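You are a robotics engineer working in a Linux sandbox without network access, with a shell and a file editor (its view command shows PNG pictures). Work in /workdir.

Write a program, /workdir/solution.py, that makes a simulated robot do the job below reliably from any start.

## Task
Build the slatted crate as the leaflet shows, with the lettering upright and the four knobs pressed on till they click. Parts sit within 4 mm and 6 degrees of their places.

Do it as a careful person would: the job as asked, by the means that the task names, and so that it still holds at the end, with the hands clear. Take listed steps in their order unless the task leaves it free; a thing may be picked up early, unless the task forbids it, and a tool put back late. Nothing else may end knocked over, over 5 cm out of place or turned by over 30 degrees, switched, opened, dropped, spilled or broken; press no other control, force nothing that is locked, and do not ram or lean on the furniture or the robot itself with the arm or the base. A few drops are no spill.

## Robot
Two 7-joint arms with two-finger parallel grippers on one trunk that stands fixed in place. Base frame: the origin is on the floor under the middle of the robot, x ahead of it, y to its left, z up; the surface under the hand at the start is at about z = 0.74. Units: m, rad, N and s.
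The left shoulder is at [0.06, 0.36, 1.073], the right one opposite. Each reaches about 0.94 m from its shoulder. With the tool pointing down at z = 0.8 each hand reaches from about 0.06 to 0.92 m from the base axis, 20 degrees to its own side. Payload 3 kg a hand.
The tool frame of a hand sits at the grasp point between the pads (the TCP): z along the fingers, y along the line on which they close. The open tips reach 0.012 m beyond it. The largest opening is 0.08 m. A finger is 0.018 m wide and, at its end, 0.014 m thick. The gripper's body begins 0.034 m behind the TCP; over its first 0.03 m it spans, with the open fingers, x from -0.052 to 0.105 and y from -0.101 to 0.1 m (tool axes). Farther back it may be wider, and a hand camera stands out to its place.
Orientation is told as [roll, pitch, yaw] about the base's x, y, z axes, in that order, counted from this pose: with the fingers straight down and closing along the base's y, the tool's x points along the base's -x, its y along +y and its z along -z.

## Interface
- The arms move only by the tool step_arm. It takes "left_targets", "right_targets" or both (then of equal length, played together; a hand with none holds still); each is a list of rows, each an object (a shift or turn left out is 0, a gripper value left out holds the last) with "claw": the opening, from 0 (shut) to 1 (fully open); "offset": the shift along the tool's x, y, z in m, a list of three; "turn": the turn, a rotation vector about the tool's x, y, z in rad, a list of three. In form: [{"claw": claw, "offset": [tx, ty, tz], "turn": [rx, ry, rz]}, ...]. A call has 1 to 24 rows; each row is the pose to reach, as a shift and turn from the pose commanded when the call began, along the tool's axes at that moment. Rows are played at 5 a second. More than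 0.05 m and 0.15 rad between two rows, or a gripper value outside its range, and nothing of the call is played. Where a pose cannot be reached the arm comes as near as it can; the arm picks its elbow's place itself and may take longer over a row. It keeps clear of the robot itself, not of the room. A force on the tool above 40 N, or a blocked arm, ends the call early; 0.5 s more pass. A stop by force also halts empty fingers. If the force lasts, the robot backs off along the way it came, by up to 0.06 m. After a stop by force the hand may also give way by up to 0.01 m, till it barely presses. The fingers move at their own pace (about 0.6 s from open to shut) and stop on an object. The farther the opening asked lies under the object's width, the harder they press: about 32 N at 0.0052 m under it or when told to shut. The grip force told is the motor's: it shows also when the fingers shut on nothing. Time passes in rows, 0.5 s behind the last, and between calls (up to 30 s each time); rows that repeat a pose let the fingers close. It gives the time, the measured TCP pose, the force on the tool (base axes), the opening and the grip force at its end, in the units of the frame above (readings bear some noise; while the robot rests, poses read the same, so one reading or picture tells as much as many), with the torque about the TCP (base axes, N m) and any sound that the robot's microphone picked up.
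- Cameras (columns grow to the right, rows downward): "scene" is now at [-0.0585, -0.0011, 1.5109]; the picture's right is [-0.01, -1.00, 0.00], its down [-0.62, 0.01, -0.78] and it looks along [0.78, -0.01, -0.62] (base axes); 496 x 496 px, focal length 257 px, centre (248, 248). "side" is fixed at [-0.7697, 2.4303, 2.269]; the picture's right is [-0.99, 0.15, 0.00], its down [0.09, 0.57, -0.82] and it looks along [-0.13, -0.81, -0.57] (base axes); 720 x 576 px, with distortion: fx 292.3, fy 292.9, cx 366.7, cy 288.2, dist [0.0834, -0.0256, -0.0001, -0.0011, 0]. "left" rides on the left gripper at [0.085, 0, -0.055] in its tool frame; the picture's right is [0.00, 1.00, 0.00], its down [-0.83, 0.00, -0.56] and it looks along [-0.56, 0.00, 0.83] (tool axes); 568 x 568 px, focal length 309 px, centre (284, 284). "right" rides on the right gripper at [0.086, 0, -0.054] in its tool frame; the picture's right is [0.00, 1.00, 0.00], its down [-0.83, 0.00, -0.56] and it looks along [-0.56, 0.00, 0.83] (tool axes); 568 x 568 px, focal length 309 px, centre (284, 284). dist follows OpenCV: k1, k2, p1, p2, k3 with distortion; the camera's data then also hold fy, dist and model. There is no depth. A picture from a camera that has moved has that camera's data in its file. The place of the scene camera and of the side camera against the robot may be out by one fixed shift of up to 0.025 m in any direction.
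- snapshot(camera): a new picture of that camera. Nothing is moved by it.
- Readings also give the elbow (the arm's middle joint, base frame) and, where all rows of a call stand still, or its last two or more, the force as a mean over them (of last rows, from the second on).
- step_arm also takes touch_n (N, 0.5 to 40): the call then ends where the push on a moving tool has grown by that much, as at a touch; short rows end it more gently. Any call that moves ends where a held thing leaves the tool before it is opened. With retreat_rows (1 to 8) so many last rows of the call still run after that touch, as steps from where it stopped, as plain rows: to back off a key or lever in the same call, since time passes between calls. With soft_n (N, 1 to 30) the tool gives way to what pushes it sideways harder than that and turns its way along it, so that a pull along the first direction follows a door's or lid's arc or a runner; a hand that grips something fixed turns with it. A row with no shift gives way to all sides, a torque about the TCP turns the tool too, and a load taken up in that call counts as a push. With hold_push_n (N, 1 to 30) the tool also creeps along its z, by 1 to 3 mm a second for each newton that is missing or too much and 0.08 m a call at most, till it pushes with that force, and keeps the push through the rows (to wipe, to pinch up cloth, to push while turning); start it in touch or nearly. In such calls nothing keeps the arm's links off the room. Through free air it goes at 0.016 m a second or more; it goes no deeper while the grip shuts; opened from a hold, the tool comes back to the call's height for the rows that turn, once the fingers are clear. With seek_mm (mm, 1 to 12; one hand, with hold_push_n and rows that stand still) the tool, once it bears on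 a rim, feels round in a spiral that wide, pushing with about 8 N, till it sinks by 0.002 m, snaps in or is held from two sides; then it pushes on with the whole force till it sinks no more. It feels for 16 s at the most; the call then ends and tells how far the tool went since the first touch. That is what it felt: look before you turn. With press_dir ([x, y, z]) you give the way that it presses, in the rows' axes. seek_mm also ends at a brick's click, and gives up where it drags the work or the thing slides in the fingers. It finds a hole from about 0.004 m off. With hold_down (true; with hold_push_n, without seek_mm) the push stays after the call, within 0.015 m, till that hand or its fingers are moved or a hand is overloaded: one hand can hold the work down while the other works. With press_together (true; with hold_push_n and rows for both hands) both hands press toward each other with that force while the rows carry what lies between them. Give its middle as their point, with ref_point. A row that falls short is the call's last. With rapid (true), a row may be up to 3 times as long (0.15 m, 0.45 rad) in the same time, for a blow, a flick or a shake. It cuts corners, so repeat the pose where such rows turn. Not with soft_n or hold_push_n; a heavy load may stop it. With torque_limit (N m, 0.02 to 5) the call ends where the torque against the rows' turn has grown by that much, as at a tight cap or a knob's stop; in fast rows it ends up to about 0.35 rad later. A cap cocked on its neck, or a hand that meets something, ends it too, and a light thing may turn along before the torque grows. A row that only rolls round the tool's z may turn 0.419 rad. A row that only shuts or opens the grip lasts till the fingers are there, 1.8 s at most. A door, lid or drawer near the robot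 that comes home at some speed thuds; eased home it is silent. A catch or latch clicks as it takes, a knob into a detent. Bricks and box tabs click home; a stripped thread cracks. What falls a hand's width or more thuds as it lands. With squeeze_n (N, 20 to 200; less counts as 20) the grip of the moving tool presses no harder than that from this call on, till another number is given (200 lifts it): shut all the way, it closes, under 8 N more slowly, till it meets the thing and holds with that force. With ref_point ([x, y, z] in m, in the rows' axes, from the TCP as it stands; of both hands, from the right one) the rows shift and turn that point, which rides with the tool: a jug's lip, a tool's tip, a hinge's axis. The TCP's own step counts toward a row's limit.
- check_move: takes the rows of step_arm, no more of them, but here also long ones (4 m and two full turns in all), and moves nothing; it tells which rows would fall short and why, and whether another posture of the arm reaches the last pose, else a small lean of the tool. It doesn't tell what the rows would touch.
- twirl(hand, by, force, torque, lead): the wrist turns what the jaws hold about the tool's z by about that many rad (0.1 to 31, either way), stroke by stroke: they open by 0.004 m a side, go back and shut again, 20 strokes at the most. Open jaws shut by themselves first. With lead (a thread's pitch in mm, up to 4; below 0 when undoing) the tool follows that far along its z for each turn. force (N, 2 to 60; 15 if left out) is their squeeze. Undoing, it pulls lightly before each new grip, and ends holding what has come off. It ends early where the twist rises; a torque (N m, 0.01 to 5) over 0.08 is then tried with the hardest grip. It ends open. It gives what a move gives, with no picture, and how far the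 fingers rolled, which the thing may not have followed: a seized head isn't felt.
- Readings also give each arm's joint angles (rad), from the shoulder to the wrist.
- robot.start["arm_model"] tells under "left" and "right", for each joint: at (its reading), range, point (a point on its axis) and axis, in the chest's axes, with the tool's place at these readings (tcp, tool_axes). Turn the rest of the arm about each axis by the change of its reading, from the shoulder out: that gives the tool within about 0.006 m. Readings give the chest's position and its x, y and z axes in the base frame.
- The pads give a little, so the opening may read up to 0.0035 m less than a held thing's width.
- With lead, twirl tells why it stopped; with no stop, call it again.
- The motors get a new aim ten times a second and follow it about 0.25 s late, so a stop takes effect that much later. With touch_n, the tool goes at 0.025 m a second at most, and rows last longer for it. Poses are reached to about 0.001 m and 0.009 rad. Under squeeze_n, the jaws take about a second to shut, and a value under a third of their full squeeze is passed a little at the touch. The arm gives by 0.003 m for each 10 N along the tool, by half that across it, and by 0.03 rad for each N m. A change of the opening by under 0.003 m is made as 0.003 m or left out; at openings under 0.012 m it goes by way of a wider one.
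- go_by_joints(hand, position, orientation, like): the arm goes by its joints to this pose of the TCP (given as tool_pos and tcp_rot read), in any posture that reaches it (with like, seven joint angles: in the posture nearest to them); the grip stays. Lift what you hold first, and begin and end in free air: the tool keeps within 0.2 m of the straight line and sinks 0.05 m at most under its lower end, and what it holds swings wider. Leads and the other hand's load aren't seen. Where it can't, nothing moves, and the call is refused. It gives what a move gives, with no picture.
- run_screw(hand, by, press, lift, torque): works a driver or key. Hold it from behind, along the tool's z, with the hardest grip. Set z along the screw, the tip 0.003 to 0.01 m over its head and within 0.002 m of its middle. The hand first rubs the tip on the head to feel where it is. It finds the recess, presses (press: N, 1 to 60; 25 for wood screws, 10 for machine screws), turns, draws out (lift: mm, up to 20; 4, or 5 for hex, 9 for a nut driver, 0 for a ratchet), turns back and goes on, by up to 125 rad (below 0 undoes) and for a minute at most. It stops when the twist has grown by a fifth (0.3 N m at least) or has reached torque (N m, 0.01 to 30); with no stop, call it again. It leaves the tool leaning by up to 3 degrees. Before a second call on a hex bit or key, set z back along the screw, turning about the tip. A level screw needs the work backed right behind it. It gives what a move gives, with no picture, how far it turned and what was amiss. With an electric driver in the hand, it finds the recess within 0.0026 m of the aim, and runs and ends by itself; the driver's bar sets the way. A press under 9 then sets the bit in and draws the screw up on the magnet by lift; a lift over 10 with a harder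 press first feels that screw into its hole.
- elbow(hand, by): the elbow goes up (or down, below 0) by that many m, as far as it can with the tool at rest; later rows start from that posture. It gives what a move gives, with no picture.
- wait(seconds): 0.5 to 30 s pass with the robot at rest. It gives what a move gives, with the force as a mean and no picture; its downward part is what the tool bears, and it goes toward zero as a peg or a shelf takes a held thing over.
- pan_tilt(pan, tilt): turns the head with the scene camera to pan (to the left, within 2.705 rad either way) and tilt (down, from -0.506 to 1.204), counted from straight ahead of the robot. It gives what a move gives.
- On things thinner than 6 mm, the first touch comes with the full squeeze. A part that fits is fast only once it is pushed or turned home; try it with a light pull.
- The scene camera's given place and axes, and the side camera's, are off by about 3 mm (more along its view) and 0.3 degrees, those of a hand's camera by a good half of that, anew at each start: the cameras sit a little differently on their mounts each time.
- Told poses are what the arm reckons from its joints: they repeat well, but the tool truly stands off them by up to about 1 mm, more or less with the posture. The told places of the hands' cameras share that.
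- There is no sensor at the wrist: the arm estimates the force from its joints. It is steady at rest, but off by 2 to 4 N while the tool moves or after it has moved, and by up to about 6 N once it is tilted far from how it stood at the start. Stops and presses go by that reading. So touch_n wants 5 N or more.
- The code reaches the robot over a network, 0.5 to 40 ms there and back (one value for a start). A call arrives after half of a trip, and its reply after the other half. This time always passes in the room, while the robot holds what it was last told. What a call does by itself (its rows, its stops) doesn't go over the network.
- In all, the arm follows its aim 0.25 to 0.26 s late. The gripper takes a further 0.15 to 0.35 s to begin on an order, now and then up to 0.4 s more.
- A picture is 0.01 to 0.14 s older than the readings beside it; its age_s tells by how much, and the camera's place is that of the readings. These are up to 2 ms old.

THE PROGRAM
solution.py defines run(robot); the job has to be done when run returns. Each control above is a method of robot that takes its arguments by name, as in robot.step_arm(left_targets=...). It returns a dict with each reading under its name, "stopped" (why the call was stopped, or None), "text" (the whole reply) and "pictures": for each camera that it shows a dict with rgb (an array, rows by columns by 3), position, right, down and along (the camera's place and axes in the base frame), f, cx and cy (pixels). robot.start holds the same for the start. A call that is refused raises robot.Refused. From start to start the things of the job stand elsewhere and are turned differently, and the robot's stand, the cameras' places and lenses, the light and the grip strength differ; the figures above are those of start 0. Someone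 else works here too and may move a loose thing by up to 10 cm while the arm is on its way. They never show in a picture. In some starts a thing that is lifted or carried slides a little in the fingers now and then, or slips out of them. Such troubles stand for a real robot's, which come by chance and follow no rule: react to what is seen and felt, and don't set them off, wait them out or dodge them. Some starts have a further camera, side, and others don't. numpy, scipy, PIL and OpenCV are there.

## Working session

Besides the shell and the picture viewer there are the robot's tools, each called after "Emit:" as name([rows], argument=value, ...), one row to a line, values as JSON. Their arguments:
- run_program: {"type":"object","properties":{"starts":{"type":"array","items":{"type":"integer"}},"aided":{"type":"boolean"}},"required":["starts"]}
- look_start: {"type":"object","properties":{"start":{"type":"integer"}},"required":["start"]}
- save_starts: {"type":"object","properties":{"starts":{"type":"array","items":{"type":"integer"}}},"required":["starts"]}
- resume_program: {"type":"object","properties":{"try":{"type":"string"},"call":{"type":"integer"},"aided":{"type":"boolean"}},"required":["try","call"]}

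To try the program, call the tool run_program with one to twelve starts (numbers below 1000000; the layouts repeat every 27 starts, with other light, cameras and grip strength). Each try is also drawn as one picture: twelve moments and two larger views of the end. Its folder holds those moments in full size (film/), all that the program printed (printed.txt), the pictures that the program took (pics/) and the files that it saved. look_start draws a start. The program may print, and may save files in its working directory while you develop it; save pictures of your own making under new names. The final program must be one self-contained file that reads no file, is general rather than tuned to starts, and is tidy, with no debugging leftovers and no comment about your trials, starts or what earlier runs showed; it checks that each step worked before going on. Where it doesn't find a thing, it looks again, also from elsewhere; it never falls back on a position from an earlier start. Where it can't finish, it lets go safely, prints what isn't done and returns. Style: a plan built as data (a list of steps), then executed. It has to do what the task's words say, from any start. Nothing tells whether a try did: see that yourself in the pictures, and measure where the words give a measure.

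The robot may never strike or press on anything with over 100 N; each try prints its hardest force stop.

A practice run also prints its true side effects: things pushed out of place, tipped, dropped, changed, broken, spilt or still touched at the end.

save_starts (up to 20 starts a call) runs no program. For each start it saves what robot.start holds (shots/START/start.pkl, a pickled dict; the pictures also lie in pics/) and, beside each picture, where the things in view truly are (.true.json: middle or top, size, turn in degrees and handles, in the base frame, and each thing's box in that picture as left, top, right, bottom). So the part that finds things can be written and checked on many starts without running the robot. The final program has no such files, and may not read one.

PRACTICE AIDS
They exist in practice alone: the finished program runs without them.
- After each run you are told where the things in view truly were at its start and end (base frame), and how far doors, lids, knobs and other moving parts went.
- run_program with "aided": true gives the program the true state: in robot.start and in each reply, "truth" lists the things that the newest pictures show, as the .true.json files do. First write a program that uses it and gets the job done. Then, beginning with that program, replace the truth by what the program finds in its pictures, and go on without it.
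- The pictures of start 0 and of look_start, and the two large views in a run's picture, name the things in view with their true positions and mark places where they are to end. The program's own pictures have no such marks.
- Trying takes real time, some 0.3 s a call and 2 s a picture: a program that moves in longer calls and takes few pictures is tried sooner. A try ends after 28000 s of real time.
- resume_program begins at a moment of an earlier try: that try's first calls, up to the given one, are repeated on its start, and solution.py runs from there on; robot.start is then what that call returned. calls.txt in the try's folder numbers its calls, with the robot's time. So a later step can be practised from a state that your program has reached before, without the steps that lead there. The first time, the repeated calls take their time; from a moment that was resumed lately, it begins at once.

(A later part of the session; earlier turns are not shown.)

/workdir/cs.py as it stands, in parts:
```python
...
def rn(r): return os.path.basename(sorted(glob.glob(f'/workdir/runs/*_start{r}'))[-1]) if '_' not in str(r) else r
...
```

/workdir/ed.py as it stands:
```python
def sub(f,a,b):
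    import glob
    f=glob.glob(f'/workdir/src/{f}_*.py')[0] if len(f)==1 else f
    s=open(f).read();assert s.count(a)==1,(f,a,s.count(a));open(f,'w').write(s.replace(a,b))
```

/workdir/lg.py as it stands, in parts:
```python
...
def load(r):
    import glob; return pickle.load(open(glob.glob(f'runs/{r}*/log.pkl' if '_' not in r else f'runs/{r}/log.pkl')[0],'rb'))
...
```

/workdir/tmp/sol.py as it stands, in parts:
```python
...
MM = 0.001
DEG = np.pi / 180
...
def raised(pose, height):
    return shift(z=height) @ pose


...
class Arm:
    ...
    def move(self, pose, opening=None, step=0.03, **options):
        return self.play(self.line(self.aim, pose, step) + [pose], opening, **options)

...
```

```bash
cd /workdir && cat src/f_skills.py | sed -n 1,330p
```

```text
# ---------------------------------------------------------------- doing the work

IN_HAND = slack((8, 0.5, 8), (0.4, 10, 0.4))
KNOB_IN_HAND = slack((3, 0.5, 3), 0.4)
TOUCH = 7
HAND_GAP = 0.022
MOVES = 12


def lookouts(arm):
    side = arm.side
    return [hand_pose(0.58, 0.33 * side, 1.05, 0, 0.12), hand_pose(0.73, 0.48 * side, 1.04, -1.57 * side),
            hand_pose(0.70, 0.22 * side, 1.0, -1.57 * side), hand_pose(0.58, 0.08 * side, 0.97, -0.2 * side)]


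class Builder:
    def __init__(self, robot):
        self.arms = left, right = Arm(robot, 'left'), Arm(robot, 'right')
        left.other, right.other = right, left
        self.scene = Scene()
        self.homes = {}
        self.spot = None
        self.missing = []

    # ---- moving

    @property
    def loaded(self):
        return next((arm for arm in self.arms if arm.load), None)

    def relief(self, *without):
        return self.scene.relief([*without, *(arm.load for arm in self.arms)])

    def above(self, arm, pose, opening):
        return lifted(arm, pose, opening, self.relief())

    def fly(self, arm, goal, opening=None):
        """Goes by a free path; empty fingers take the given opening once they are in the clear."""
        opening = None if arm.load else opening
        up, onward = route(arm, goal, max(arm.opening, opening or 0), self.relief())
        rises_first = opening is not None and up[-1][2, 3] > arm.aim[2, 3] + 3 * MM
        if (rises_first and arm.play(up)) or arm.play(up * int(not rises_first) + onward + [goal], opening):
            raise OutOfReach(f'the {arm.name} hand met something on its way')
        if arm.elbow_swing > 0.09:
            arm.raise_elbow()

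    def park(self, arm):
        if arm.twisted:
            self.fly(arm, hand_pose(0.62, 0.36 * arm.side, 1.06))
            arm.untwist()
        if norm(arm.aim[:3, 3] - arm.rest[:3, 3]) > 0.02:
            self.fly(arm, arm.rest, WIDE)

    def travel(self, arm, goal, opening=None):
        self.park(arm.other)
        if arm.twisted:
            self.park(arm)
        self.fly(arm, goal, opening)

    def withdraw(self, arm):
        arm.move(self.above(arm, arm.aim, arm.opening), step=0.012)

    # ---- looking

    def watch(self, watcher, part):
        """A picture of a part that the other hand is busy with."""
        pose = watching_pose(watcher, part, self.relief())
        if pose is not None and norm(pose[:3, 3] - watcher.aim[:3, 3]) > 0.06:
            with suppress(OutOfReach):
                self.fly(watcher, pose, WIDE)
        return watcher.look()

    def look_from(self, arm, poses):
        views = []
        for pose in poses:
            with suppress(OutOfReach):
                self.travel(arm, self.above(arm, pose, WIDE), WIDE)
            views.append(arm.look(past=arm.load_at(arm.tool.pose)))
        return views

    def look_closely(self, point):
        arm = min(self.arms, key=lambda arm: norm(arm.shoulder - point))
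        return self.look_from(arm, circuit(arm, point, self.scene, self.relief()) or lookouts(arm))

    def look_around(self):
        return [view for arm in self.arms for view in self.look_from(arm, lookouts(arm))]

    def search(self, part):
        """Looks for a missing part: round its last place, if it had one, and in between all over the table."""
        scene, finds = self.scene, []
        for enough in (0.7, 0.6, 0):
            if finds or part.pose is None:
                part.parent, part.pose = None, scene.table.pose
                scene.track_down(self.look_around(), part, 0.6)
            views = self.look_closely(np.r_[part.middle[:2], min(part.middle[2], TABLE_Z + 0.03)])
            for fixture in (*scene.racks, scene.floor):
                if norm(fixture.middle - part.middle) < 0.22:
                    scene.confirm(views, fixture)
            finds.append((scene.track_down(views, part, 0.15), part.parent, part.pose))
            likeness, part.parent, part.pose = max(finds, key=lambda find: find[0])
            if likeness > enough:
                break
        if likeness > 0.45:
            scene.bodies.append(part)
        return likeness > 0.45

    def lose(self, part):
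        part.attach(None)
        self.scene.bodies.remove(part)
        self.missing.append(part)

    def refind(self, thing, views, guesses=()):
        """Measures a thing anew, looking round for it if need be. Tells whether it was where it had been."""
        group = self.scene.group(thing)
        if self.scene.confirm(views, thing, guesses):
            return True
        if thing.kind not in FIXTURES:
            self.lose(thing)
        elif not self.scene.locate(views, group):
            self.scene.locate(self.look_around(), group)
        return False

    def check(self, part, views):
        thing = part.chain()[-1]
        before = thing.pose
        if not self.refind(thing, views) or thing.apart(before, thing.pose) > 10 * MM:
            if thing.kind in SLOTS:
                self.homes[thing] = thing.pose @ inv(before) @ self.homes[thing]
            raise Trouble(f'the {thing.kind} is not where it was')
        self.check_upright(part, views)

    @staticmethod
    def check_upright(part, views):
        if part.world[2, 2] > 0.9 and uprightness(views, part) < -0.25:
            part.pose = part.pose @ turn(x=np.pi)
            raise Trouble(f'the {part.kind} is upside down')

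    def measure_load(self, arm, views, holder=None):
        """Measures how the load sits in the fingers, together with the thing that is to take it."""
        scene, part = self.scene, arm.load
        free = {view.tool: BETWEEN_ARMS for view in views[1:]}
        free[arm.grip] = KNOB_IN_HAND if part.kind == 'knob' else IN_HAND
        if holder:
            self.check(holder, views)
        scene.fit_held(views, part, free, arm.grip)
        if holder:
            fit(views, [part, *scene.group(holder)], {**free, holder: resting(holder.pose)}, scene.bodies, FINE)
        if part.kind != 'knob':
            self.check_upright(part, views)

    # ---- holding things

    def hover(self, way):
        """Has a close look from just over the part; gives the hand's pose for the grasp."""
        arm, part, grasp = way.arm, way.part, way.grasp
        self.travel(arm, raised(self.above(arm, part.world @ grasp.pose, grasp.opening), 0.015), grasp.opening)
        self.check(part, [arm.look()])
        return part.world @ grasp.pose

    @staticmethod
    def close_on(arm, part, grasp, pose):
        if arm.move(pose, step=0.005, touch_n=TOUCH) and norm(arm.tool.pose[:3, 3] - pose[:3, 3]) > 3 * MM:
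            raise Trouble(f'the fingers met something on their way to the {part.kind}')
        arm.set_fingers(0)
        if abs(arm.opening - grasp.width) > 3 * MM:
            arm.set_fingers(grasp.opening)
            raise Trouble(f'the fingers did not close on the {part.kind}')

    def take_hold(self, way):
        arm, part, grasp, pose = way.arm, way.part, way.grasp, self.hover(way)
        arm.move(raised(self.above(arm, pose, grasp.opening), -6 * MM), grasp.opening, step=0.012)
        try:
            self.close_on(arm, part, grasp, pose)
        except Trouble:
            self.lose(part)
            raise

    def pick_up(self, way):
        self.take_hold(way)
        way.arm.carry(way.part, way.grasp)
        way.arm.move(raised(way.arm.aim, 0.028), step=0.006)

    @staticmethod
    def let_go(arm):
        arm.load.attach(None)
        arm.load = None
        arm.set_fingers(arm.grasp.opening)

    def slide(self, thing, goal):
        """Slides a rack or the crate, held by one of the parts that stand in it. Tells whether there was need to."""
        if thing.apart(thing.pose, goal) < 8 * MM:
            return False
        way = way_to_slide(self.scene, self.arms, thing, goal)
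        if not way:
            raise Trouble(f'there is no hold by which to slide the {thing.kind}')
        self.take_hold(way)
        arm = way.arm
        hold = inv(way.part.world) @ arm.aim
        arm.play([pose @ hold for pose in towing_path(thing, way.part, goal)], touch_n=20)
        thing.pose = thing.levelled(arm.tool.pose @ inv(way.part.pose @ hold))
        arm.set_fingers(way.grasp.opening)
        self.fly(arm, raised(self.above(arm, arm.aim, WIDE), 0.03), WIDE)
        views = [arm.look(), self.watch(arm.other, thing)] if thing.kind == 'floor' else [arm.look()]
        swung = [way.part.world @ turn(z=angle * DEG) @ inv(way.part.pose) for angle in (3, -3, 6, -6, 9, -9)]
        self.refind(thing, views, swung)
        if thing.apart(thing.pose, goal) > 20 * MM:
            raise Trouble(f'the {thing.kind} did not follow the hand')
        return True

    def shove(self, way):
        """Pushes or draws a lying thing over the table, and sees where it has got to."""
        arm, thing, opening = way.arm, way.thing, way.opening
        before, planned = thing.pose, thing.middle
        self.travel(arm, peeping_pose(arm, way.start, opening, thing, self.scene, self.relief()), opening)
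        self.check(thing, [arm.look()])
        start, stroke = shift(*thing.middle - planned) @ way.start, (way.end - way.start)[:3, 3]
        self.fly(arm, self.above(arm, start, opening))
        arm.move(raised(self.above(arm, start, opening), -6 * MM), step=0.008)
        touched = arm.move(raised(start, -5 * MM * way.on_top), step=0.002, touch_n=TOUCH)
        start = raised(arm.tool.pose, -1.5 * MM if way.on_top else MM * bool(touched))
        arm.move(shift(*stroke) @ start, step=0.004, touch_n=20)
        arm.move(shift(*-3 * MM * unit(stroke)) @ raised(arm.tool.pose, 5 * MM), step=0.003)
        thing.pose = between(before, way.goal, min(1, norm(stroke) / norm((way.goal - before)[:3, 3])))
        self.withdraw(arm)
        with suppress(OutOfReach):
            back = raised(arm.aim @ shift(z=-0.04), 0.025)
            self.fly(arm, peeping_pose(arm, back, WIDE, thing, self.scene, self.relief()), WIDE)
        if not self.refind(thing, [arm.look()], [before, *sweep(before, thing.pose)]):
            raise Trouble(f'the {thing.kind} did not go where it was pushed')

    def shove_free(self, part, arms=None, stick=None, relief=None):
        """The stroke, if any, that helps a part to where it can be picked up."""
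        relief = relief or self.relief(part)
        shover = Shover(arms or by_nearness(self.arms, part)[:1], part, self.scene.table, relief, stick)
        return shover.first_stroke(lifting_cost(self.arms, part, relief))

    # ---- what can be done with a part in the hand

    def insert(self, arm, holder, place):
        """Lowers the load into a place of the crate or of a rack; if it meets a rim, measures and tries anew."""
        part = arm.load
        sinks = SLIDES_HOME.get(part.kind, 0) * (holder.kind == 'floor')
        self.travel(arm, self.above(arm, holder.pose @ place @ arm.hold, arm.opening))
        for nudge in np.vstack([[0, 0], NUDGES]) * 1.5 * MM:
            self.measure_load(arm, [self.watch(arm.other, part), arm.look()][::-1], holder)
            if handiest(arm, arm.hold, arm.grasp.opening, holder.pose @ place, self.relief()) is None:
                raise Trouble(f'the {part.kind} has shifted in the fingers')
            seated = holder.pose @ place @ shift(*nudge) @ arm.hold
            over = self.above(arm, seated, arm.opening)
            try:
                home = self.lower(arm, over, seated)
            except OutOfReach:
                self.park(arm.other)
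                home = self.lower(arm, over, seated)
            if home:
                break
            arm.move(over, step=0.01)
        else:
            arm.grasp = arm.grasp._replace(cost=np.inf)
            raise Trouble(f'the {part.kind} does not go into its place as it is held')
        self.let_go(arm)
        part.parent, part.pose = holder, raised(place, -sinks)
        self.withdraw(arm)
        if holder.kind == 'floor' and part.kind != 'knob':
            self.check_seat(part, [arm.look(), arm.other.look()])

    @staticmethod
    def lower(arm, over, seated):
        """Goes down by touch, and presses a knob on till it snaps. Tells whether the load is home."""
        def height():
            return arm.tool.pose[2, 3] - seated[2, 3]

        arm.move(raised(over, -6 * MM), step=0.01)
        arm.heard = ''
        arm.move(raised(seated, -2 * MM), step=0.004, touch_n=TOUCH)
        if arm.load.kind == 'knob' and height() < 6 * MM:
            for depth, force in ((12 * MM, 22), (24 * MM, 34)):
                arm.move(raised(seated, -depth), step=0.0015, touch_n=force)
                if 'snap' in arm.heard or 'click' in arm.heard:
                    return True
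        return height() < (0.5 if arm.load.kind == 'knob' else 4) * MM

    def check_seat(self, part, views):
        place = part.pose
        free = {part: slack(2, 2), **{view.tool: BETWEEN_ARMS for view in views}}
        fit(views, self.scene.group(part.parent), free, self.scene.bodies)
        likeness = self.scene.likeness(views, [part])
        off = apply(part.pose, part.shape.corners) - apply(place, part.shape.corners)
        part.pose = place
        if likeness < 0.35 or max(off[:, 2].max(), norm(off[:, :2]).max()) > 3.5 * MM:
            self.lose(part)
            raise Trouble(f'the {part.kind} is not seen in its place')

    def set_down(self, arm, pose):
        part = arm.load
        self.travel(arm, self.above(arm, pose @ arm.hold, arm.opening))
        self.measure_load(arm, [arm.look()])
        arm.move(raised(self.above(arm, pose @ arm.hold, arm.opening), -6 * MM), step=0.01)
        arm.move(raised(pose @ arm.hold, -0.5 * MM), step=0.004, touch_n=TOUCH)
        self.let_go(arm)
        part.pose = part.levelled(pose)
        self.withdraw(arm)

    def hand_over(self, giver, pose, grasp):
        taker, part = giver.other, giver.load
        self.travel(giver, pose @ giver.hold)
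        self.fly(taker, pose @ grasp.pose @ shift(z=-0.12), grasp.opening)
        taker.move(pose @ grasp.pose @ shift(z=-0.06))
        views = [taker.look(), giver.look()]
        self.measure_load(giver, views)
        goal = part.world @ grasp.pose
        taker.move(goal @ shift(z=-0.05))
        try:
            self.close_on(taker, part, grasp, goal)
        except Trouble:
            taker.move(goal @ shift(z=-0.08))
            raise
        taker.carry(part, grasp)
        giver.load = None
        giver.set_fingers(giver.grasp.width + 18 * MM)
        giver.move(giver.aim @ shift(z=-0.09), step=0.012)

    # ---- choosing what to do: each of these gives an action for a part that is held so, or None

    def berths(self, kind, holder):
        sinks = SLIDES_HOME.get(kind, 0) * (holder.kind == 'floor')
        return [raised(place, sinks) @ spin for place in self.scene.vacant(holder, kind) for spin in spins(kind)]
```

```bash
cd /workdir && cat src/f_skills.py | sed -n 330,600p; cat src/d_arm.py
```

```text
    def can_fit(self, part, pose):
        """The way, if any, in which the part could go from that pose straight into the crate when its turn comes."""
        earlier = ['floor', *itertools.takewhile(lambda kind: kind != part.kind, PLACES)]
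        built = [body for body in finished_crate(self.spot) if body.kind in earlier]
        relief = self.scene.relief([part, *(body for body in self.scene.bodies if body.kind in earlier)], built)
        goals = [self.spot @ place for place in self.berths(part.kind, self.scene.floor)]
        return best_way(self.arms, Body(part.kind, pose), goals, relief)

    def into(self, holder, arm, part, grasp, hold, relief):
        places = self.berths(part.kind, holder)
        best = handiest(arm, hold, grasp.opening, [holder.pose @ place for place in places], relief)
        return None if best is None else partial(self.insert, arm, holder, places[best])

    def into_crate(self, arm, part, grasp, hold, relief):
        firm = grasp.cost <= FIRM and hold[2, 2] < -np.cos(42 * DEG)
        return self.into(self.scene.floor, arm, part, grasp, hold, relief) if firm else None

    def into_rack(self, arm, part, grasp, hold, relief):
        racks = self.scene.racks_for(part.kind)
        return self.into(racks[0], arm, part, grasp, hold, relief) if racks and grasp.cost < np.inf else None

    def free_spots(self, attitude, arm, part, grasp, hold, relief):
        reserved = finished_crate(self.spot) + [Body('floor', pose) for pose in sweep(self.scene.floor.pose, self.spot)]
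        poses = resting_poses(arm, part, hold, attitude, self.scene.table, self.scene.relief([part], reserved))
        roomy = (pose for pose in poses[:400] if cramp(arm, pose @ hold, grasp.opening, relief, 1) < np.inf)
        return list(itertools.islice(roomy, 40))

    def onto_table(self, arm, part, grasp, hold, relief):
        if hold[2, 2] < -0.3:
            for pose in self.free_spots(UPRIGHT, arm, part, grasp, hold, relief):
                if cost_or_infinity(self.can_fit(part, part.levelled(pose))) < FIRM:
                    return partial(self.set_down, arm, pose)
        return None

    def onto_side(self, arm, *how):
        spots = self.free_spots(ON_SIDE, arm, *how)
        return partial(self.lay_aside, arm, spots) if spots else None

    def onto_head(self, arm, part, *how):
        spots = part.kind in LOOSE and self.free_spots(ON_HEAD, arm, part, *how)
        return partial(self.lay_aside, arm, spots) if spots else None

    def anywhere(self, arm, *how):
        spots = (spot for attitude in (UPRIGHT, ON_SIDE, ON_HEAD) for spot in self.free_spots(attitude, arm, *how))
        return next((partial(self.set_down, arm, spot) for spot in spots), None)

    def lay_aside(self, arm, spots):
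        """Sets the load down at the first of the spots from which it can be got farther."""
        def promising(pose):
            part = Body(arm.load.kind, arm.load.levelled(pose))
            choices = [self.onto_side] if pose[2, 2] < -0.7 else [self.onto_table, self.to_other_hand]
            return self.way_for(part, choices)

        self.set_down(arm, next(filter(promising, spots[::2]), spots[0]))

    def to_other_hand(self, giver, part, own, hold, relief):
        if part.kind == 'knob':
            return None
        bulk = cKDTree(apply(hold, np.vstack(hand_points(own.width + 18 * MM))))
        options = sorted((grasp for grasp in grasps(part.kind)[::2] if np.isinf(bulk.query(
            apply(grasp.pose, np.vstack(hand_points(grasp.opening))[::5]), distance_upper_bound=HAND_GAP)[0]).all()),
            key=lambda grasp: grasp.cost)
        for then, grasp in itertools.product((self.into_crate, self.into_rack, self.onto_table), options[:40]):
            pose = meeting_pose(giver, hold, grasp)
            if pose is not None and then(giver.other, part, grasp, grasp.held, relief):
                return partial(self.hand_over, giver, pose, grasp)
        return None

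    def pass_on(self, arm, choices):
        """Does the first of the choices that is possible with the hand's load."""
        relief = self.relief()
        for choice in [*choices, self.anywhere]:
            action = choice(arm, arm.load, arm.grasp, arm.hold, relief)
            if action:
                with suppress(NoWay):
                    return action()
        raise Trouble(f'there is no place for the {arm.load.kind}')

    def way_for(self, part, choices):
        """A way to pick a part up so that the first possible one of the choices can follow, or None."""
        relief = self.relief(part)
        ways = list(ways_to_lift(self.arms, part, relief))
        return next((way for choice, way in itertools.product(choices, ways)
                     if choice(way.arm, part, way.grasp, way.grasp.held, relief)), None)

    def pick_for(self, part, choices):
        """Picks a part up for one of the choices. Tells whether there was a way."""
        way = self.way_for(part, choices)
        if way:
            self.pick_up(way)
        return bool(way)

    def fetch(self, parts, detours):
        """Picks up one of these like parts, if possible so that it can go straight into the crate."""
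        scene, kind = self.scene, parts[0].kind
        for rack in {part.parent for part in parts} - {None}:
            self.slide(rack, rack_spot(scene, self.arms, rack, self.homes[rack]))
        goals = [scene.floor.pose @ place for place in self.berths(kind, scene.floor)]
        ways = [way for way in (best_way(self.arms, part, goals, self.relief(part)) for part in parts
                                if part.world[2, 2] > np.cos(20 * DEG)) if way]
        if ways:
            racked = [way for way in ways if 'slat' in kind and way.part.parent]
            self.pick_up(max(racked, key=lambda way: norm(way.part.middle - way.arm.shoulder), default=cheapest(ways)))
            return True
        if (scene.floor.apart(scene.floor.pose, self.spot) > 20 * MM
                and any(part.world[2, 2] > 0.99 and self.can_fit(part, part.world) for part in parts)):
            self.pull_crate()
            return True
        if any(self.pick_for(part, detours) for part in parts):
            return True
        way = cheapest(self.shove_free(part) for part in parts if not part.parent)
        if way:
            self.shove(way)
        return bool(way) or any(self.make_way(thing, part) for part in parts if not part.parent
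                                for thing in (*scene.racks, scene.floor))

    def make_way(self, thing, part):
        """Moves a rack or the crate away from a part that it hems in. Tells whether there was a way."""
        scene, group = self.scene, self.scene.group(thing)
        rating = room_giving(scene, self.arms, thing, part)
        if rating and len(group) == 1:
            way = Shover(self.arms, thing, scene.table, self.relief(thing)).first_stroke(rating, patience=10)
            if way:
                self.shove(way)
            return bool(way)
        if rating:
            goals = slides_on_table(thing, slides(thing.pose, 0.13, 0.01, 0, 1), scene.table)
            costs = 100 * effort(thing.pose, goals) + [rating(goal) for goal in goals]
            goal = best_slide(thing, goals, costs, self.relief(*group), 6 * MM,
                              lambda pose: cost_or_infinity(way_to_slide(scene, self.arms, thing, pose)))
            return self.slide(thing, goal)
        return False

    # ---- the steps

    def survey(self):
        views = self.look_around()
        self.scene = scene = Scene()
        scene.table = Overview(views).table()
        for kind in FIXTURES + LOOSE:
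            if not scene.discover(views, kind) and kind in FIXTURES:
                raise Trouble(f'the {kind} is not to be seen')
            if kind == 'floor':
                scene.calibrate(views)
        scene.calibrate(views)
        self.homes = {body: body.pose for body in scene.bodies}

    def make_room(self):
        """Chooses the crate's spot, and moves the parts that lie in its way or that it would hem in."""
        floor = self.scene.floor
        self.spot = work_spot(self.scene, self.arms)
        track = Relief([Body('floor', pose) for pose in sweep(floor.pose, self.spot)], None)

        def take_next():
            for part in self.scene.loose():
                in_track = track.gap(part.skin, 15 * MM) < -CLEAR
                way = self.can_fit(part, part.pose)
                hemmed = track.gap(part.skin, 0.12) < -CLEAR and (not way or way.cost > FIRM)
                if (in_track or hemmed) and self.pick_for(part, [self.onto_table] + [self.onto_side] * int(in_track)):
                    return True
            return False

        for _ in range(MOVES):
            if not (self.loaded or take_next()):
                return
            self.pass_on(self.loaded, [self.onto_table, self.onto_side])

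    def pull_crate(self):
        self.make_room()
        self.slide(self.scene.floor, self.spot)
        self.spot = self.scene.floor.pose

    def poke_out(self):
        """Parts that no hand can get at are pushed into the open with the last post."""
        scene, crate = self.scene, finished_crate(self.scene.floor.pose)

        def as_stick(part, arm, post, grasp, hold, _):
            stick = Stick(apply(inv(hold), post.shape.skin), grasp.width)
            way = grasp.cost < 0.7 and self.shove_free(part, [arm], stick, scene.relief([part, post], crate))
            return partial(self.shove, way) if way else None

        for part, _ in itertools.product(scene.loose(), range(6)):
            posts = [post for post in scene.all('post') if post.parent is not scene.floor]
            relief = self.relief(part, *posts)
            if lifting_cost(self.arms, part, relief)(part.pose) < 9 or self.shove_free(part, relief=relief):
                continue
            if self.loaded or any(self.pick_for(post, [partial(as_stick, part)]) for post in posts):
                self.pass_on(self.loaded, [partial(as_stick, part), self.into_rack, self.into_crate])

    def put_racks_back(self):
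        for rack, _ in itertools.product(self.scene.racks, range(4)):
            def rating(pose, home=self.homes[rack]):
                return 12 * straying(pose, home) if straying(pose, home) < 0.85 else np.inf

            if straying(rack.pose, self.homes[rack]) > 0.93:
                way = Shover(self.arms, rack, self.scene.table, self.relief(rack)).first_stroke(rating)
                if not way:
                    raise Trouble(f'the {rack.kind} cannot be pushed back')
                self.shove(way)

    def fit_part(self, kind, number):
        """Works on till that many parts of the kind sit in the crate."""
        scene = self.scene
        detours = [self.into_rack, self.onto_table, self.to_other_hand, self.onto_side, self.onto_head]
        for _ in range(MOVES):
            spare = [part for part in scene.all(kind) if part.parent is not scene.floor]
            loose = [part for part in spare if not part.parent]
            racked = [part for part in spare if part.parent]
            if len(scene.all(kind)) - len(spare) >= number:
                return
            if self.loaded:
                self.pass_on(self.loaded, [self.into_crate, *detours])
            elif not spare:
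                if not self.search(Body(kind, None)):
                    raise Trouble(f'no {kind} is to be seen')
            elif not any(self.fetch(parts, detours) for parts in (loose, racked) if parts):
                for part in loose:
                    self.lose(part)
                raise Trouble(f'no {kind} is within reach')
        raise Trouble(f'the {kind} is not in its place yet')

    def finish(self):
        for arm in self.arms:
            self.park(arm)

    def recover(self):
        """After a trouble: lifts the hands clear and looks for what has gone missing."""
        for arm in self.arms:
            if arm.load and arm.opening < 0.45 * arm.grasp.width:
                self.lose(arm.load)
                arm.load = None
                arm.set_fingers(arm.grasp.opening)
            self.withdraw(arm)
        while self.missing:
            self.search(self.missing[0])
            del self.missing[0]

    def give_up(self):
        """Sets down what a hand holds and takes the hands away."""
        with suppress(Trouble):
            if self.loaded:
                self.pass_on(self.loaded, [self.into_rack])
        with suppress(Trouble):
            if self.loaded:
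                self.loaded.move(at_height(self.loaded.aim, TABLE_Z), step=0.005, touch_n=TOUCH)
                self.let_go(self.loaded)
        for arm in self.arms:
            with suppress(Trouble):
                self.park(arm)


# ---------------------------------------------------------------- the arms

DOWN = np.diag([-1.0, 1.0, -1.0, 1.0])
WIDE = 0.08
FULL_SPAN = 0.715


def hand_pose(x, y, z, yaw=0.0, tilt=0.0):
    """Fingers down, turned by yaw, then tilted so that the camera looks farther ahead."""
    return shift(x, y, z) @ turn(z=yaw) @ DOWN @ turn(y=-tilt)


class Arm:
    def __init__(self, robot, name):
        self.robot, self.name = robot, name
        model = robot.start['arm_model'][name]
        self.shoulder = np.add(model['point'][0], robot.start['chest position'])
        self.side = np.sign(self.shoulder[1])
        self.mid_roll = self.side * np.mean(model['range'][6])
        self.rest = hand_pose(0.66, 0.5 * self.side, 1.02, -0.5 * self.side)
        self.tool, self.mount = Frame(np.eye(4)), Frame(NOMINAL_MOUNT)
        self.grip = Frame(np.eye(4), self.tool)
        self.other = self.load = self.grasp = None
        self.heard = ''
        self.note(robot.start)
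        self.aim = self.tool.pose

    def order(self, control, **arguments):
        try:
            return getattr(self.robot, control)(**arguments)
        except self.robot.Refused as refusal:
            raise OutOfReach(f'{control} was refused: {refusal}') from refusal

    def note(self, reply):
        angles = Rotation.from_euler('xyz', reply[self.name + '_tcp_rot']).as_rotvec()
        self.tool.pose = shift(*reply[self.name + '_tool_pos']) @ turn(*angles) @ DOWN
        self.opening = reply[self.name + '_grip_width']
        self.elbow = np.array(reply[self.name + '_elbow'])
        self.twisted = abs(reply[self.name + '_joint angles'][2]) > 1.3
        self.heard += str(reply.get('heard', ''))

    def wrist(self, poses):
        axis = poses[..., :3, 2]
        flange = poses[..., :3, 3] - 0.207 * axis
        return flange + 0.088 * unit(np.cross(axis, np.cross(self.shoulder - flange, axis)))

    @property
    def elbow_swing(self):
        """How far the elbow stands out sideways."""
        aside = unit(np.cross(UP, self.wrist(self.tool.pose) - self.shoulder))
        return abs(aside @ (self.elbow - self.shoulder))

    def posture(self, poses):
        """The span from shoulder to wrist, how far the wrist is rolled and bent, and how far it is turned over."""
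        back = self.shoulder - self.wrist(poses)
        span = norm(back)
        x, y, z = np.moveaxis(np.einsum('...i,...ij->...j', back, poses[..., :3, :3]), -1, 0)
        forearm = np.arccos(np.clip((span ** 2 + 0.3928 ** 2 - 0.3266 ** 2) / (2 * 0.3928 * span), -1, 1)) + 0.21
        over = (x * poses[..., 2, 0] + y * poses[..., 2, 1]) / np.maximum(np.hypot(x, y), 0.2)
        return span, np.abs(wrap(np.arctan2(y, x) - self.mid_roll)), np.arccos(-z / span) - forearm, over

    def strain(self, poses, leeway=0):
        """0 for easy poses, up to 3 at the end of the arm's reach, infinite beyond its joints."""
        span, roll, bend, over = self.posture(poses)
        possible = ((0.25 < span) & (span < FULL_SPAN + 3 * MM * leeway) & (roll < 2.6 + 0.15 * leeway)
                    & (bend > -0.4 - 0.1 * leeway) & (over < 0.4 + 0.15 * leeway))
        return np.where(possible, 3 * ramp(span, 0.685, FULL_SPAN) ** 2 + 0.5 * ramp(roll, 0.5, 2.6) ** 2
                        + 1.5 * ramp(-bend, -0.3, 0.2), np.inf)

    def at_ease(self, pose):
        """Whether the pose is well clear of those that line up two joints, near which the elbow swings out."""
        return self.strain(pose) < 2 and self.posture(pose)[2] > 0.45 and norm((self.wrist(pose) - self.shoulder)[:2]) > 0.4

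    def line(self, a, b, step=0.045, angle=0.13):
        """Poses on the straight way from a to b, rolling the way that the wrist can go."""
        ends = []
        for pose in (a, b):
            lean = pose @ DOWN
            yaw = np.arctan2(lean[1, 0] - lean[0, 1], lean[0, 0] + lean[1, 1])
            ahead = self.wrist(pose) - self.shoulder
            easiest = np.arctan2(ahead[1], ahead[0]) + self.mid_roll
            ends.append(np.r_[to_twist(lean @ turn(z=-yaw))[:5], easiest + wrap(yaw - easiest)])
        change = ends[1] - ends[0]
        count = max(1, int(np.ceil(max(norm(change[:3]) / step, (norm(change[3:5]) + abs(change[5])) / angle))))
        return [shift(*row[:3]) @ turn(*row[3:5]) @ turn(z=row[5]) @ DOWN for row in np.linspace(*ends, count + 1)[1:]]

    def play(self, poses, opening=None, **options):
        """Goes through the poses. Tells why the arm stopped early, or None."""
        claw = {} if opening is None else {'claw': float(np.clip(opening / WIDE, 0, 1))}
        for first in range(0, len(poses), 24):
            batch = poses[first:first + 24]
            twists = [to_twist(inv(self.aim) @ pose).tolist() for pose in batch]
            rows = [{'offset': twist[:3], 'turn': twist[3:], **claw} for twist in twists]
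            reply = self.order('step_arm', **{self.name + '_targets': rows}, **options)
            self.note(reply)
            miss = to_twist(inv(batch[-1]) @ self.tool.pose)
            near = norm(miss[:3]) < 1.5 * MM and norm(miss[3:]) < 0.012 and not reply['stopped']
            self.aim = between(batch[-1], self.tool.pose, 0.4 if near else 1.0)
            if self.load and self.opening < 0.45 * self.grasp.width:
                raise Dropped(f'the {self.load.kind} slipped out of the fingers')
            if reply['stopped']:
                return reply['stopped']
            if 'out of reach' in reply['text'] and (norm(miss[:3]) > 4 * MM or norm(miss[3:]) > 0.04):
                raise OutOfReach(f'the {self.name} hand fell short')
        return None

    def move(self, pose, opening=None, step=0.03, **options):
        return self.play(self.line(self.aim, pose, step) + [pose], opening, **options)

    def raise_elbow(self):
        with suppress(OutOfReach):
            self.note(self.order('elbow', hand=self.name, by=0.1))
            self.aim = self.tool.pose

    def untwist(self):
        """Turns the upper arm back about itself, the hand staying where it is."""
        angles = Rotation.from_matrix((self.aim @ DOWN)[:3, :3]).as_euler('xyz')
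        self.note(self.order('go_by_joints', hand=self.name, position=self.aim[:3, 3].tolist(),
                             orientation=angles.tolist(), like=[0, 0, 0, 2.1, 0, 1, 0]))
        self.aim = self.tool.pose

    def set_fingers(self, opening):
        self.play([self.aim] * 3, opening)

    def carry(self, part, grasp):
        """From now on the part rides with the hand; the pads have squared it up between them."""
        self.grip.pose = from_twist(to_twist(inv(self.tool.pose) @ part.world @ grasp.pose) * [1, 0, 1, 0, 1, 0])
        part.parent, part.pose = self.grip, inv(grasp.held)
        self.load, self.grasp = part, grasp

    @property
    def hold(self):
        """The hand's pose in the frame of its load."""
        return inv(self.grip.pose @ self.load.pose)

    def bodies(self):
        return hand_bodies(Frame(self.tool.pose), self.opening)

    def load_at(self, pose):
        return [Body(self.load.kind, pose @ inv(self.hold))] if self.load else []

    def look(self, past=()):
        picture = self.order('snapshot', camera=self.name)['pictures'][self.name]
        axes = Rotation.from_matrix(np.c_[picture['right'], picture['down'], picture['along']]).as_rotvec()
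        pose = turn(*axes) @ inv(NOMINAL_MOUNT)
        pose[:3, 3] = self.tool.pose[:3, 3]
        self.tool.pose = pose
        return View(picture, Frame(pose), self.mount, [*self.bodies()[:3], *self.other.bodies(), *past])
```

```bash
cd /workdir && cat st.py; cat gr.py; cat lg.py; ls runs | tail -12; ls runs/025_start96; cat runs/025_start96/printed.txt | tail
```

```text
# unexpected stops
from cs import *
for r in sys.argv[1:]:
    L=lg.load(rn(r))
    for i,(n,k,R) in enumerate(L):
        if n=='step_arm' and (R.get('stopped') and ('touch_n' not in k or 'left the' in R['stopped']) or 'refused' in R):
            h='left' if 'left_targets' in k else 'right';print(r,i,h[0],len(k[h+'_targets']),np.round(np.array(R[h+'_tool_pos'])*1e3),np.round(np.array(R[h+'_tcp_rot'])/DEG),R['stopped'][:150])
# grips and releases
from cs import *
r=sys.argv[1];a,b=map(int,sys.argv[2:4]);L=lg.load(rn(r));st={}
for i,(n,k,R) in enumerate(L):
    if n not in('step_arm','snapshot','start') and a<=i<=b: print(i,n,k.get('hand'),R.get('refused',''),end=' | ')
    if n!='step_arm' or 'refused' in R: continue
    h='left' if 'left_targets' in k else 'right';c=k[h+'_targets'][-1].get('claw')
    p='(%d,%d,%d;%d,%d,%d)'%(*np.array(R[h+'_tool_pos'])*1e3,*np.array(R[h+'_tcp_rot'])/DEG)
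    if c is not None and (c==0)!=st.get(h,False):
        st[h]=c==0
        if a<=i<=b: print(i,h[0],'grip%.0f'%(R[h+'_grip_width']*1e3) if c==0 else 'open',p,end=' | ')
    elif R['stopped'] and a<=i<=b and ('touch_n' not in k or 'the force' not in R['stopped']): print(i,h[0],'STOP',R['stopped'].split('): ')[1].split(';')[0],p,end=' | ')
print()
import pickle,sys,numpy as np
np.set_printoptions(precision=1,suppress=True,linewidth=200)
def load(r):
    import glob; return pickle.load(open(glob.glob(f'runs/{r}*/log.pkl' if '_' not in r else f'runs/{r}/log.pkl')[0],'rb'))
def short(n): return ''.join(w[0] for w in n.split())
if __name__=='__main__':
    L=load(sys.argv[1]);a,b=int(sys.argv[2]),int(sys.argv[3]);prev={}
    for i,(n,k,r) in enumerate(L):
        T=r.get('truth',[]);cur={(short(t['name']),tuple(t['centre']),t['yaw'],t['tilt']) for t in T}
        ch=[c for c in cur if c not in prev]; prev.update({c:1 for c in cur})
        if not a<=i<=b: continue
        if n=='snapshot': print(i,'snap',k['camera']);continue
        if 'refused' in r: print(i,r);continue
        h='left' if 'left_targets' in k else 'right'
        print(i,'%.0f'%r['t'],h[0],len(k.get(h+'_targets',[])),k.get('touch_n',''),np.array(r[h+'_tool_pos'])*1e3,'F',np.round(r[h+'_force']),'w%.1f'%(r[h+'_grip_width']*1e3),(r['stopped'] or '')[:int(sys.argv[4]) if len(sys.argv)>4 else 25],*['%s%s%d/%d'%(c[0],[round(x*1e3) for x in c[1]],c[2],c[3]) for c in ch[:3]],*[f'{x}={r[x]}' for x in r if 'sound' in x])
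023_start4
023_start5
023_start8
024_start3
024_start6
024_start7
025_start103
025_start106
025_start90
025_start91
025_start93
025_start96
calls.txt
cases.pkl
film
film.png
log.pkl
pics
printed.txt
solution.py
The crate is built.
```

```bash
cd /workdir && cat > fs.py <<'E'
# hard force stops
from cs import *
import re
for r in sys.argv[1:]:
    L=lg.load(rn(r))
    for i,(n,k,R) in enumerate(L):
        if n!='snapshot' and R.get('stopped'):
            m=re.findall(r'(\d+(?:\.\d+)?) N',R['stopped'])
            if m and max(map(float,m))>26:
                h='left' if 'left_targets' in k else 'right'
                print(r,i,n,h[0],k.get('touch_n'),np.round(np.array(R[h+'_tool_pos'])*1e3),np.round(np.array(R[h+'_tcp_rot'])/DEG),R['stopped'][:250], R.get('heard'))
E
python fs.py 96 103 106 90 91 93
```

```text
96 327 step_arm r 34 [748. -81. 878.] [-0. -0. 48.] stopped in row 14 (right hand): the force on the tool passed its limit at 54 N (the readings are from after the stop); the commanded pose is now the measured one snap
103 418 step_arm r 34 [593. 129. 878.] [-0. -0. 89.] stopped in row 12 (right hand): the force on the tool passed its limit at 43 N (the readings are from after the stop); the commanded pose is now the measured one snap
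```

```bash
cd /workdir && python lg.py 025_start96 322 332 90; python lg.py 025_start103 414 421 90; cat > ks.py <<'E'
# all knob presses
from cs import *
import re,glob
for d in sorted(glob.glob('runs/02[0-9]_start*'))+sorted(glob.glob('runs/03[0-9]_start*')):
    try: L=lg.load(d[5:])
    except Exception: continue
    out=[]
    for i,(n,k,R) in enumerate(L):
        if n=='step_arm' and k.get('touch_n') in (22,34):
            m=re.findall(r'(\d+(?:\.\d+)?) N',R.get('stopped') or '')
            out.append('%s:%s%s'%(k['touch_n'],'/'.join(m),'*' if 'snap' in str(R.get('heard')) else ''))
    print(d[5:],*out)
E
python ks.py
```

```text
322 snap left
323 snap right
324 668 r 2  [744.7 -82.2 899. ] F [-2.  2.  0.] w22.7 
325 669 r 6 7 [745.3 -82.1 882.2] F [-2.  0.  1.] w22.7 stopped in row 6 (right hand): the force on the tool changed by as much as was asked; the 
326 672 r 10 22 [746.5 -81.6 881.6] F [-5. -0. 19.] w22.7 
327 675 r 18 34 [748.4 -80.9 877.5] F [-5.  0.  4.] w23.1 stopped in row 14 (right hand): the force on the tool passed its limit at 54 N (the readin
328 677 r 3  [748.2 -81.  877.5] F [-4.  1.  1.] w42.0 
329 678 r 4  [748.1 -80.8 908.6] F [-2.  2.  0.] w42.0 
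330 682 l 16  [ 659.6  499.9 1019.6] F [ 0.  0. -1.] w80.1 
331 685 r 13  [ 620.6 -350.4  798.6] F [-1.  1.  1.] w42.0 
332 snap right
414 snap right
415 838 r 2  [590.7 127.7 899. ] F [ 1. -0.  2.] w23.1 
416 839 r 6 7 [592.1 127.6 881.8] F [0. 0. 5.] w23.1 
417 842 r 10 22 [592.  128.4 878.3] F [-1. -2. 21.] w23.1 
418 845 r 16 34 [592.7 129.2 877.7] F [-2. -1.  5.] w23.1 stopped in row 12 (right hand): the force on the tool passed its limit at 43 N (the readin
419 847 r 3  [592.5 129.1 877.6] F [-0. -0.  1.] w42.1 
420 848 r 4  [593.2 129.7 908.6] F [0. 0. 0.] w42.1 
421 852 l 13  [ 659.8  500.4 1019.9] F [-0. -0. -1.] w79.7 
020_start101 22:* 22:* 22:* 22:*
020_start82
020_start83
020_start94
021_start82 22:* 22:* 22:* 22:*
021_start83
021_start84
021_start94
022_start81 22:* 22:* 22:* 22:*
022_start83 22:* 22:*
022_start84
022_start94 22:* 22:* 22:* 22:*
023_start4 22:* 22:* 22:* 22:*
023_start5
023_start8
024_start3 22:* 22:* 22:* 22:*
024_start6 22:* 22:* 22:* 22:*
024_start7 22:* 22:* 22:* 22:*
025_start103 22:* 22:* 22: 34:43* 22:*
025_start106 22:* 22:* 22:* 22:*
025_start90 22:* 22:* 22:* 22:*
025_start91 22:* 22:* 22:* 22:*
025_start93 22:* 22:* 22:* 22:*
025_start96 22: 34:54* 22:* 22:* 22:*
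```

```bash
cd /workdir && python - <<'E'
import lg
L=lg.load('025_start96')
for i in (325,326,327,340,341,342,343,344,345,346):
    n,k,R=L[i]
    if n=='step_arm':
        h='left' if 'left_targets' in k else 'right'
        print(i,k.get('touch_n'),k[h+'_targets'][-1]['offset'],R[h+'_tool_pos'],R[h+'_force'],R.get('heard'),R.get('text','')[:300].replace('\n',' | '))
E
grep -n "touch_n\": 22\|touch_n=22" runs/025_start96/calls.txt | head -5; head -c 600 runs/025_start96/calls.txt
```

```text
325 7 [-0.00020922981894994086, -0.00011201381057135418, 0.019826732304436767] [0.7453, -0.0821, 0.8822] [-2.2, 0.5, 0.6] None t: 669.3 | left_tool_pos: [0.7854, 0.0729, 1.0431] | left_tcp_rot: [0.002, -0.353, -1.833] | left_force: [-0.5, 1.2, 1.5] | left_wrist_torque: [-0.03, 0.0, 0.15] | left_grip_width: 0.0801 | left_finger_force: 0.0 | left_joint angles: [0.182, 0.88, 0.223, 0.855, 0.183, 1.4, -1.538] | left_elbow: [0.3469, 0.289, 1.21
326 22 [0.0001106525449812712, 0.00010243276064814122, 0.012746263642989808] [0.7465, -0.0816, 0.8816] [-4.9, -0.3, 18.9] None t: 671.9 | left_tool_pos: [0.7849, 0.0731, 1.0436] | left_tcp_rot: [0.002, -0.353, -1.833] | left_force: [-0.4, 1.2, 1.4] | left_wrist_torque: [-0.03, -0.01, 0.19] | left_grip_width: 0.0801 | left_finger_force: 0.0 | left_joint angles: [0.182, 0.88, 0.223, 0.855, 0.183, 1.398, -1.538] | left_elbow: [0.3469, 0.289, 
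327 34 [0.001489649284249217, 0.0007376080320855571, 0.02413445834166672] [0.7484, -0.0809, 0.8775] [-5.0, 0.3, 4.4] snap t: 675.1 | left_tool_pos: [0.7853, 0.0731, 1.0434] | left_tcp_rot: [0.002, -0.353, -1.833] | left_force: [-0.4, 1.1, 1.1] | left_wrist_torque: [-0.06, 0.02, 0.21] | left_grip_width: 0.0801 | left_finger_force: 0.0 | left_joint angles: [0.182, 0.878, 0.223, 0.855, 0.183, 1.398, -1.538] | left_elbow: [0.3469, 0.289, 
341 None [0.00037789200964166714, -0.00023032024901681325, 0.005592158632366284] [0.6062, -0.1261, 0.8992] [-1.6, 1.3, 0.5] None t: 701.9 | left_tool_pos: [0.6477, 0.0301, 1.043] | left_tcp_rot: [-0.002, -0.351, -1.831] | left_force: [-1.7, 0.7, -1.3] | left_wrist_torque: [-0.12, 0.07, 0.21] | left_grip_width: 0.0801 | left_finger_force: 0.0 | left_joint angles: [0.183, 0.391, 0.29, 1.663, 0.272, 1.052, -1.511] | left_elbow: [0.2461, 0.3018,
342 7 [-0.00015773814448483137, 0.00023757876709029624, 0.019933063569557263] [0.6058, -0.1256, 0.8819] [-1.9, 1.4, 5.7] None t: 703.6 | left_tool_pos: [0.6476, 0.0302, 1.043] | left_tcp_rot: [-0.002, -0.351, -1.831] | left_force: [-1.9, 0.8, -1.1] | left_wrist_torque: [-0.12, 0.03, 0.23] | left_grip_width: 0.0801 | left_finger_force: 0.0 | left_joint angles: [0.183, 0.391, 0.29, 1.663, 0.272, 1.052, -1.511] | left_elbow: [0.2461, 0.3018,
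343 22 [0.000121401186932657, -8.427962544266254e-05, 0.012451202594804256] [0.6077, -0.1245, 0.8787] [-5.4, -0.2, 23.1] snap t: 706.1 | left_tool_pos: [0.6472, 0.03, 1.0432] | left_tcp_rot: [-0.002, -0.351, -1.831] | left_force: [-1.7, 0.8, -1.2] | left_wrist_torque: [-0.13, 0.04, 0.24] | left_grip_width: 0.0801 | left_finger_force: 0.1 | left_joint angles: [0.183, 0.391, 0.29, 1.663, 0.272, 1.052, -1.511] | left_elbow: [0.2461, 0.3018, 
344 None [0.0, 0.0, 0.0] [0.6088, -0.1245, 0.8788] [-1.9, 2.2, 0.6] None t: 708.1 | left_tool_pos: [0.6477, 0.03, 1.0429] | left_tcp_rot: [-0.002, -0.351, -1.831] | left_force: [-1.4, 1.2, -0.5] | left_mean force: [-1.41, 1.07, -0.49] | left_wrist_torque: [-0.22, 0.0, 0.21] | left_grip_width: 0.0801 | left_finger_force: 0.1 | left_joint angles: [0.183, 0.391, 0.29, 1.663, 0.272, 1.052, 
345 None [2.4888808975331855e-05, -0.00015555437476566514, -0.031110615695404298] [0.6061, -0.126, 0.8982] [-4.1, 3.3, 0.4] None t: 709.5 | left_tool_pos: [0.6477, 0.03, 1.0429] | left_tcp_rot: [-0.002, -0.351, -1.831] | left_force: [-1.5, 1.1, -0.6] | left_wrist_torque: [-0.21, 0.0, 0.22] | left_grip_width: 0.0801 | left_finger_force: 0.0 | left_joint angles: [0.183, 0.391, 0.29, 1.663, 0.272, 1.052, -1.511] | left_elbow: [0.2461, 0.3018, 1
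346 None [0.43753293252369, -0.10936970093544485, -0.1345039744855454] [0.6587, 0.5, 1.0204] [0.8, -0.1, -1.9] None t: 713.3 | left_tool_pos: [0.6587, 0.5, 1.0204] | left_tcp_rot: [0.0, -0.002, -0.503] | left_force: [0.8, -0.1, -1.9] | left_mean force: [0.78, 0.53, -1.52] | left_wrist_torque: [0.15, 0.11, 0.05] | left_grip_width: 0.0801 | left_finger_force: 0.1 | left_joint angles: [-0.105, 0.248, -0.134, 1.88, 0.04, 1.014, -0.7
1 3.0 s step_arm
2 4.9 s step_arm
3 5.0 s snapshot
4 9.0 s step_arm
5 9.0 s snapshot
6 11.8 s step_arm
7 11.8 s snapshot
8 15.4 s step_arm
9 15.4 s snapshot
10 19.0 s step_arm
11 21.3 s step_arm
12 21.4 s snapshot
13 25.3 s step_arm
14 25.4 s snapshot
15 28.1 s step_arm
16 28.2 s snapshot
17 31.7 s step_arm
18 31.8 s snapshot
19 65.3 s step_arm
20 65.3 s snapshot
21 66.5 s step_arm
22 68.3 s step_arm
23 69.8 s step_arm
24 71.5 s step_arm
25 75.5 s step_arm
26 75.5 s snapshot
27 76.9 s step_arm
28 79.0 s step_arm
29 80.5 s step_arm
30 81.9 s step_arm
31 85.8 s step_arm
32 85.8 s snapshot
33 87.
```

View /workdir/runs/025_start96/film.png

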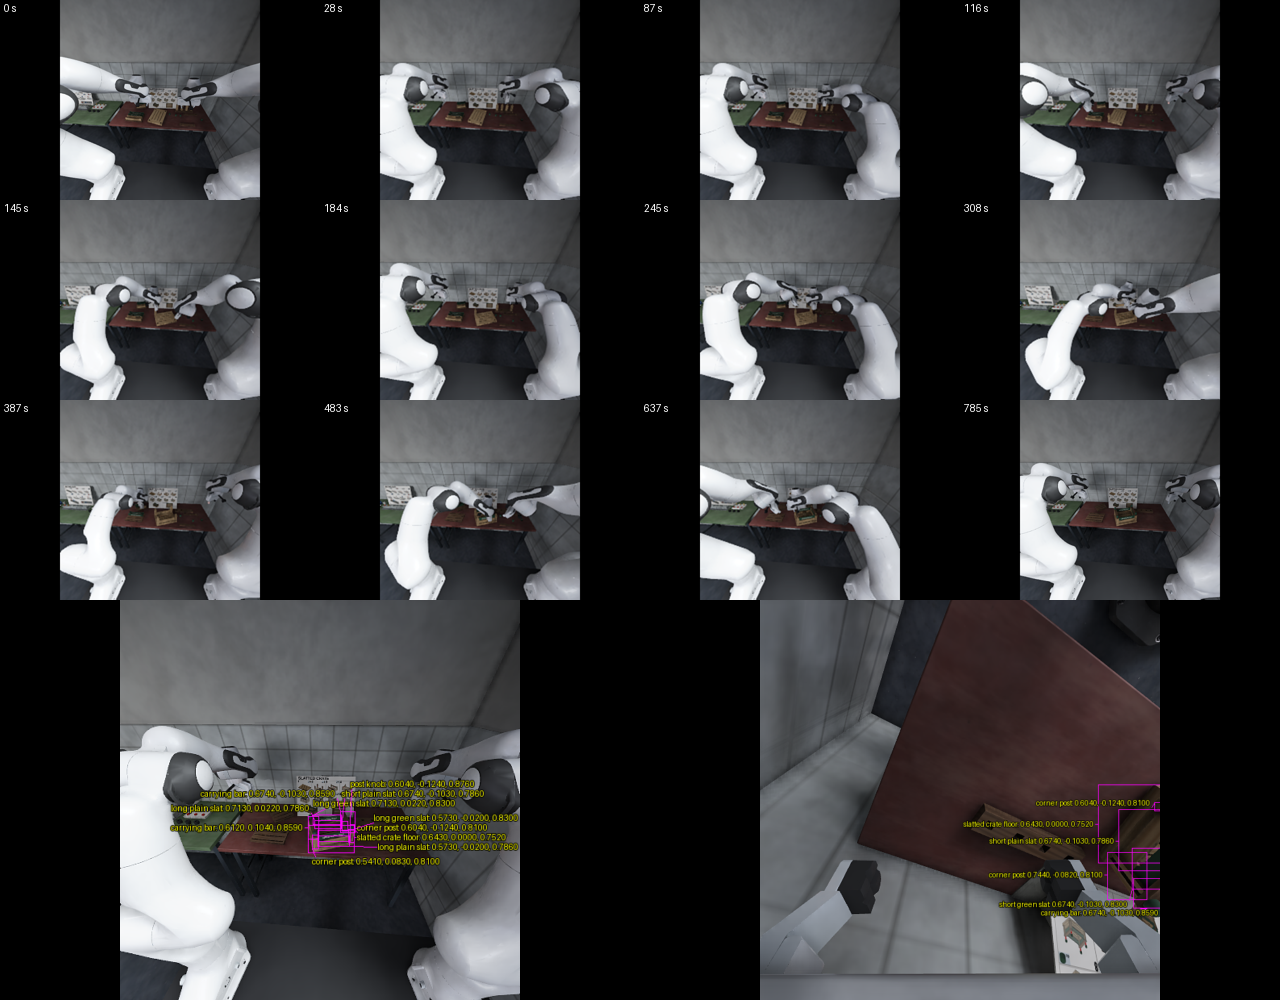

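```bash
cd /workdir && python - <<'E'
from ed import sub
sub('f','''            for depth, force in ((12 * MM, 22), (24 * MM, 34)):
                arm.move(raised(seated, -depth), step=0.0015, touch_n=force)''','''            for force in (19, 31):
                arm.move(raised(seated, -26 * MM), step=0.0015, touch_n=force)''')
E
cat runs/025_start106/printed.txt; python c3.py 106 | head -60
```

```text
fit long green slat 2: the long green slat does not go into its place as it is held
fit long green slat 2: the long green slat is not where it was
The crate is built.
| 18:P1 r^ >f | 57:P2 r^ >f | 74:P3 r^ >f | 92:P4 r^ >f | 110:LPS1 l^ >f | 128:LPS2 l^ >f | 146:SPS1 l^ >f | 176:SPS2 l^ >f | 195:LGS1 l^ >f | 213:LGS2 l^ 220:>f! | 254:LGS2 254:>(648,524 0°) 262:l^lgs(648,524,762)! 264:conf lgs(648,524,762)=0.00 277:track=0.85 | 277:LGS2 l^lgs(648,542,743 89°) 283:HO >f | 308:SGS1 l^ >f | 325:SGS2 l^ >f | 342:B1 r^b(681,-237,745) >f | 359:B2 359:rdrawb(910,-304,745)-38-9 370:rpushb(895,-309,746)-62-13 r^b(830,-323,745) >f | 396:K1 r^k(632,-381,750) >f | 412:K2 r^k(608,-322,750) >f | 429:K3 r^k(576,-444,750) >f | 446:K4 r^k(655,-444,750) >f 462:finish 
```

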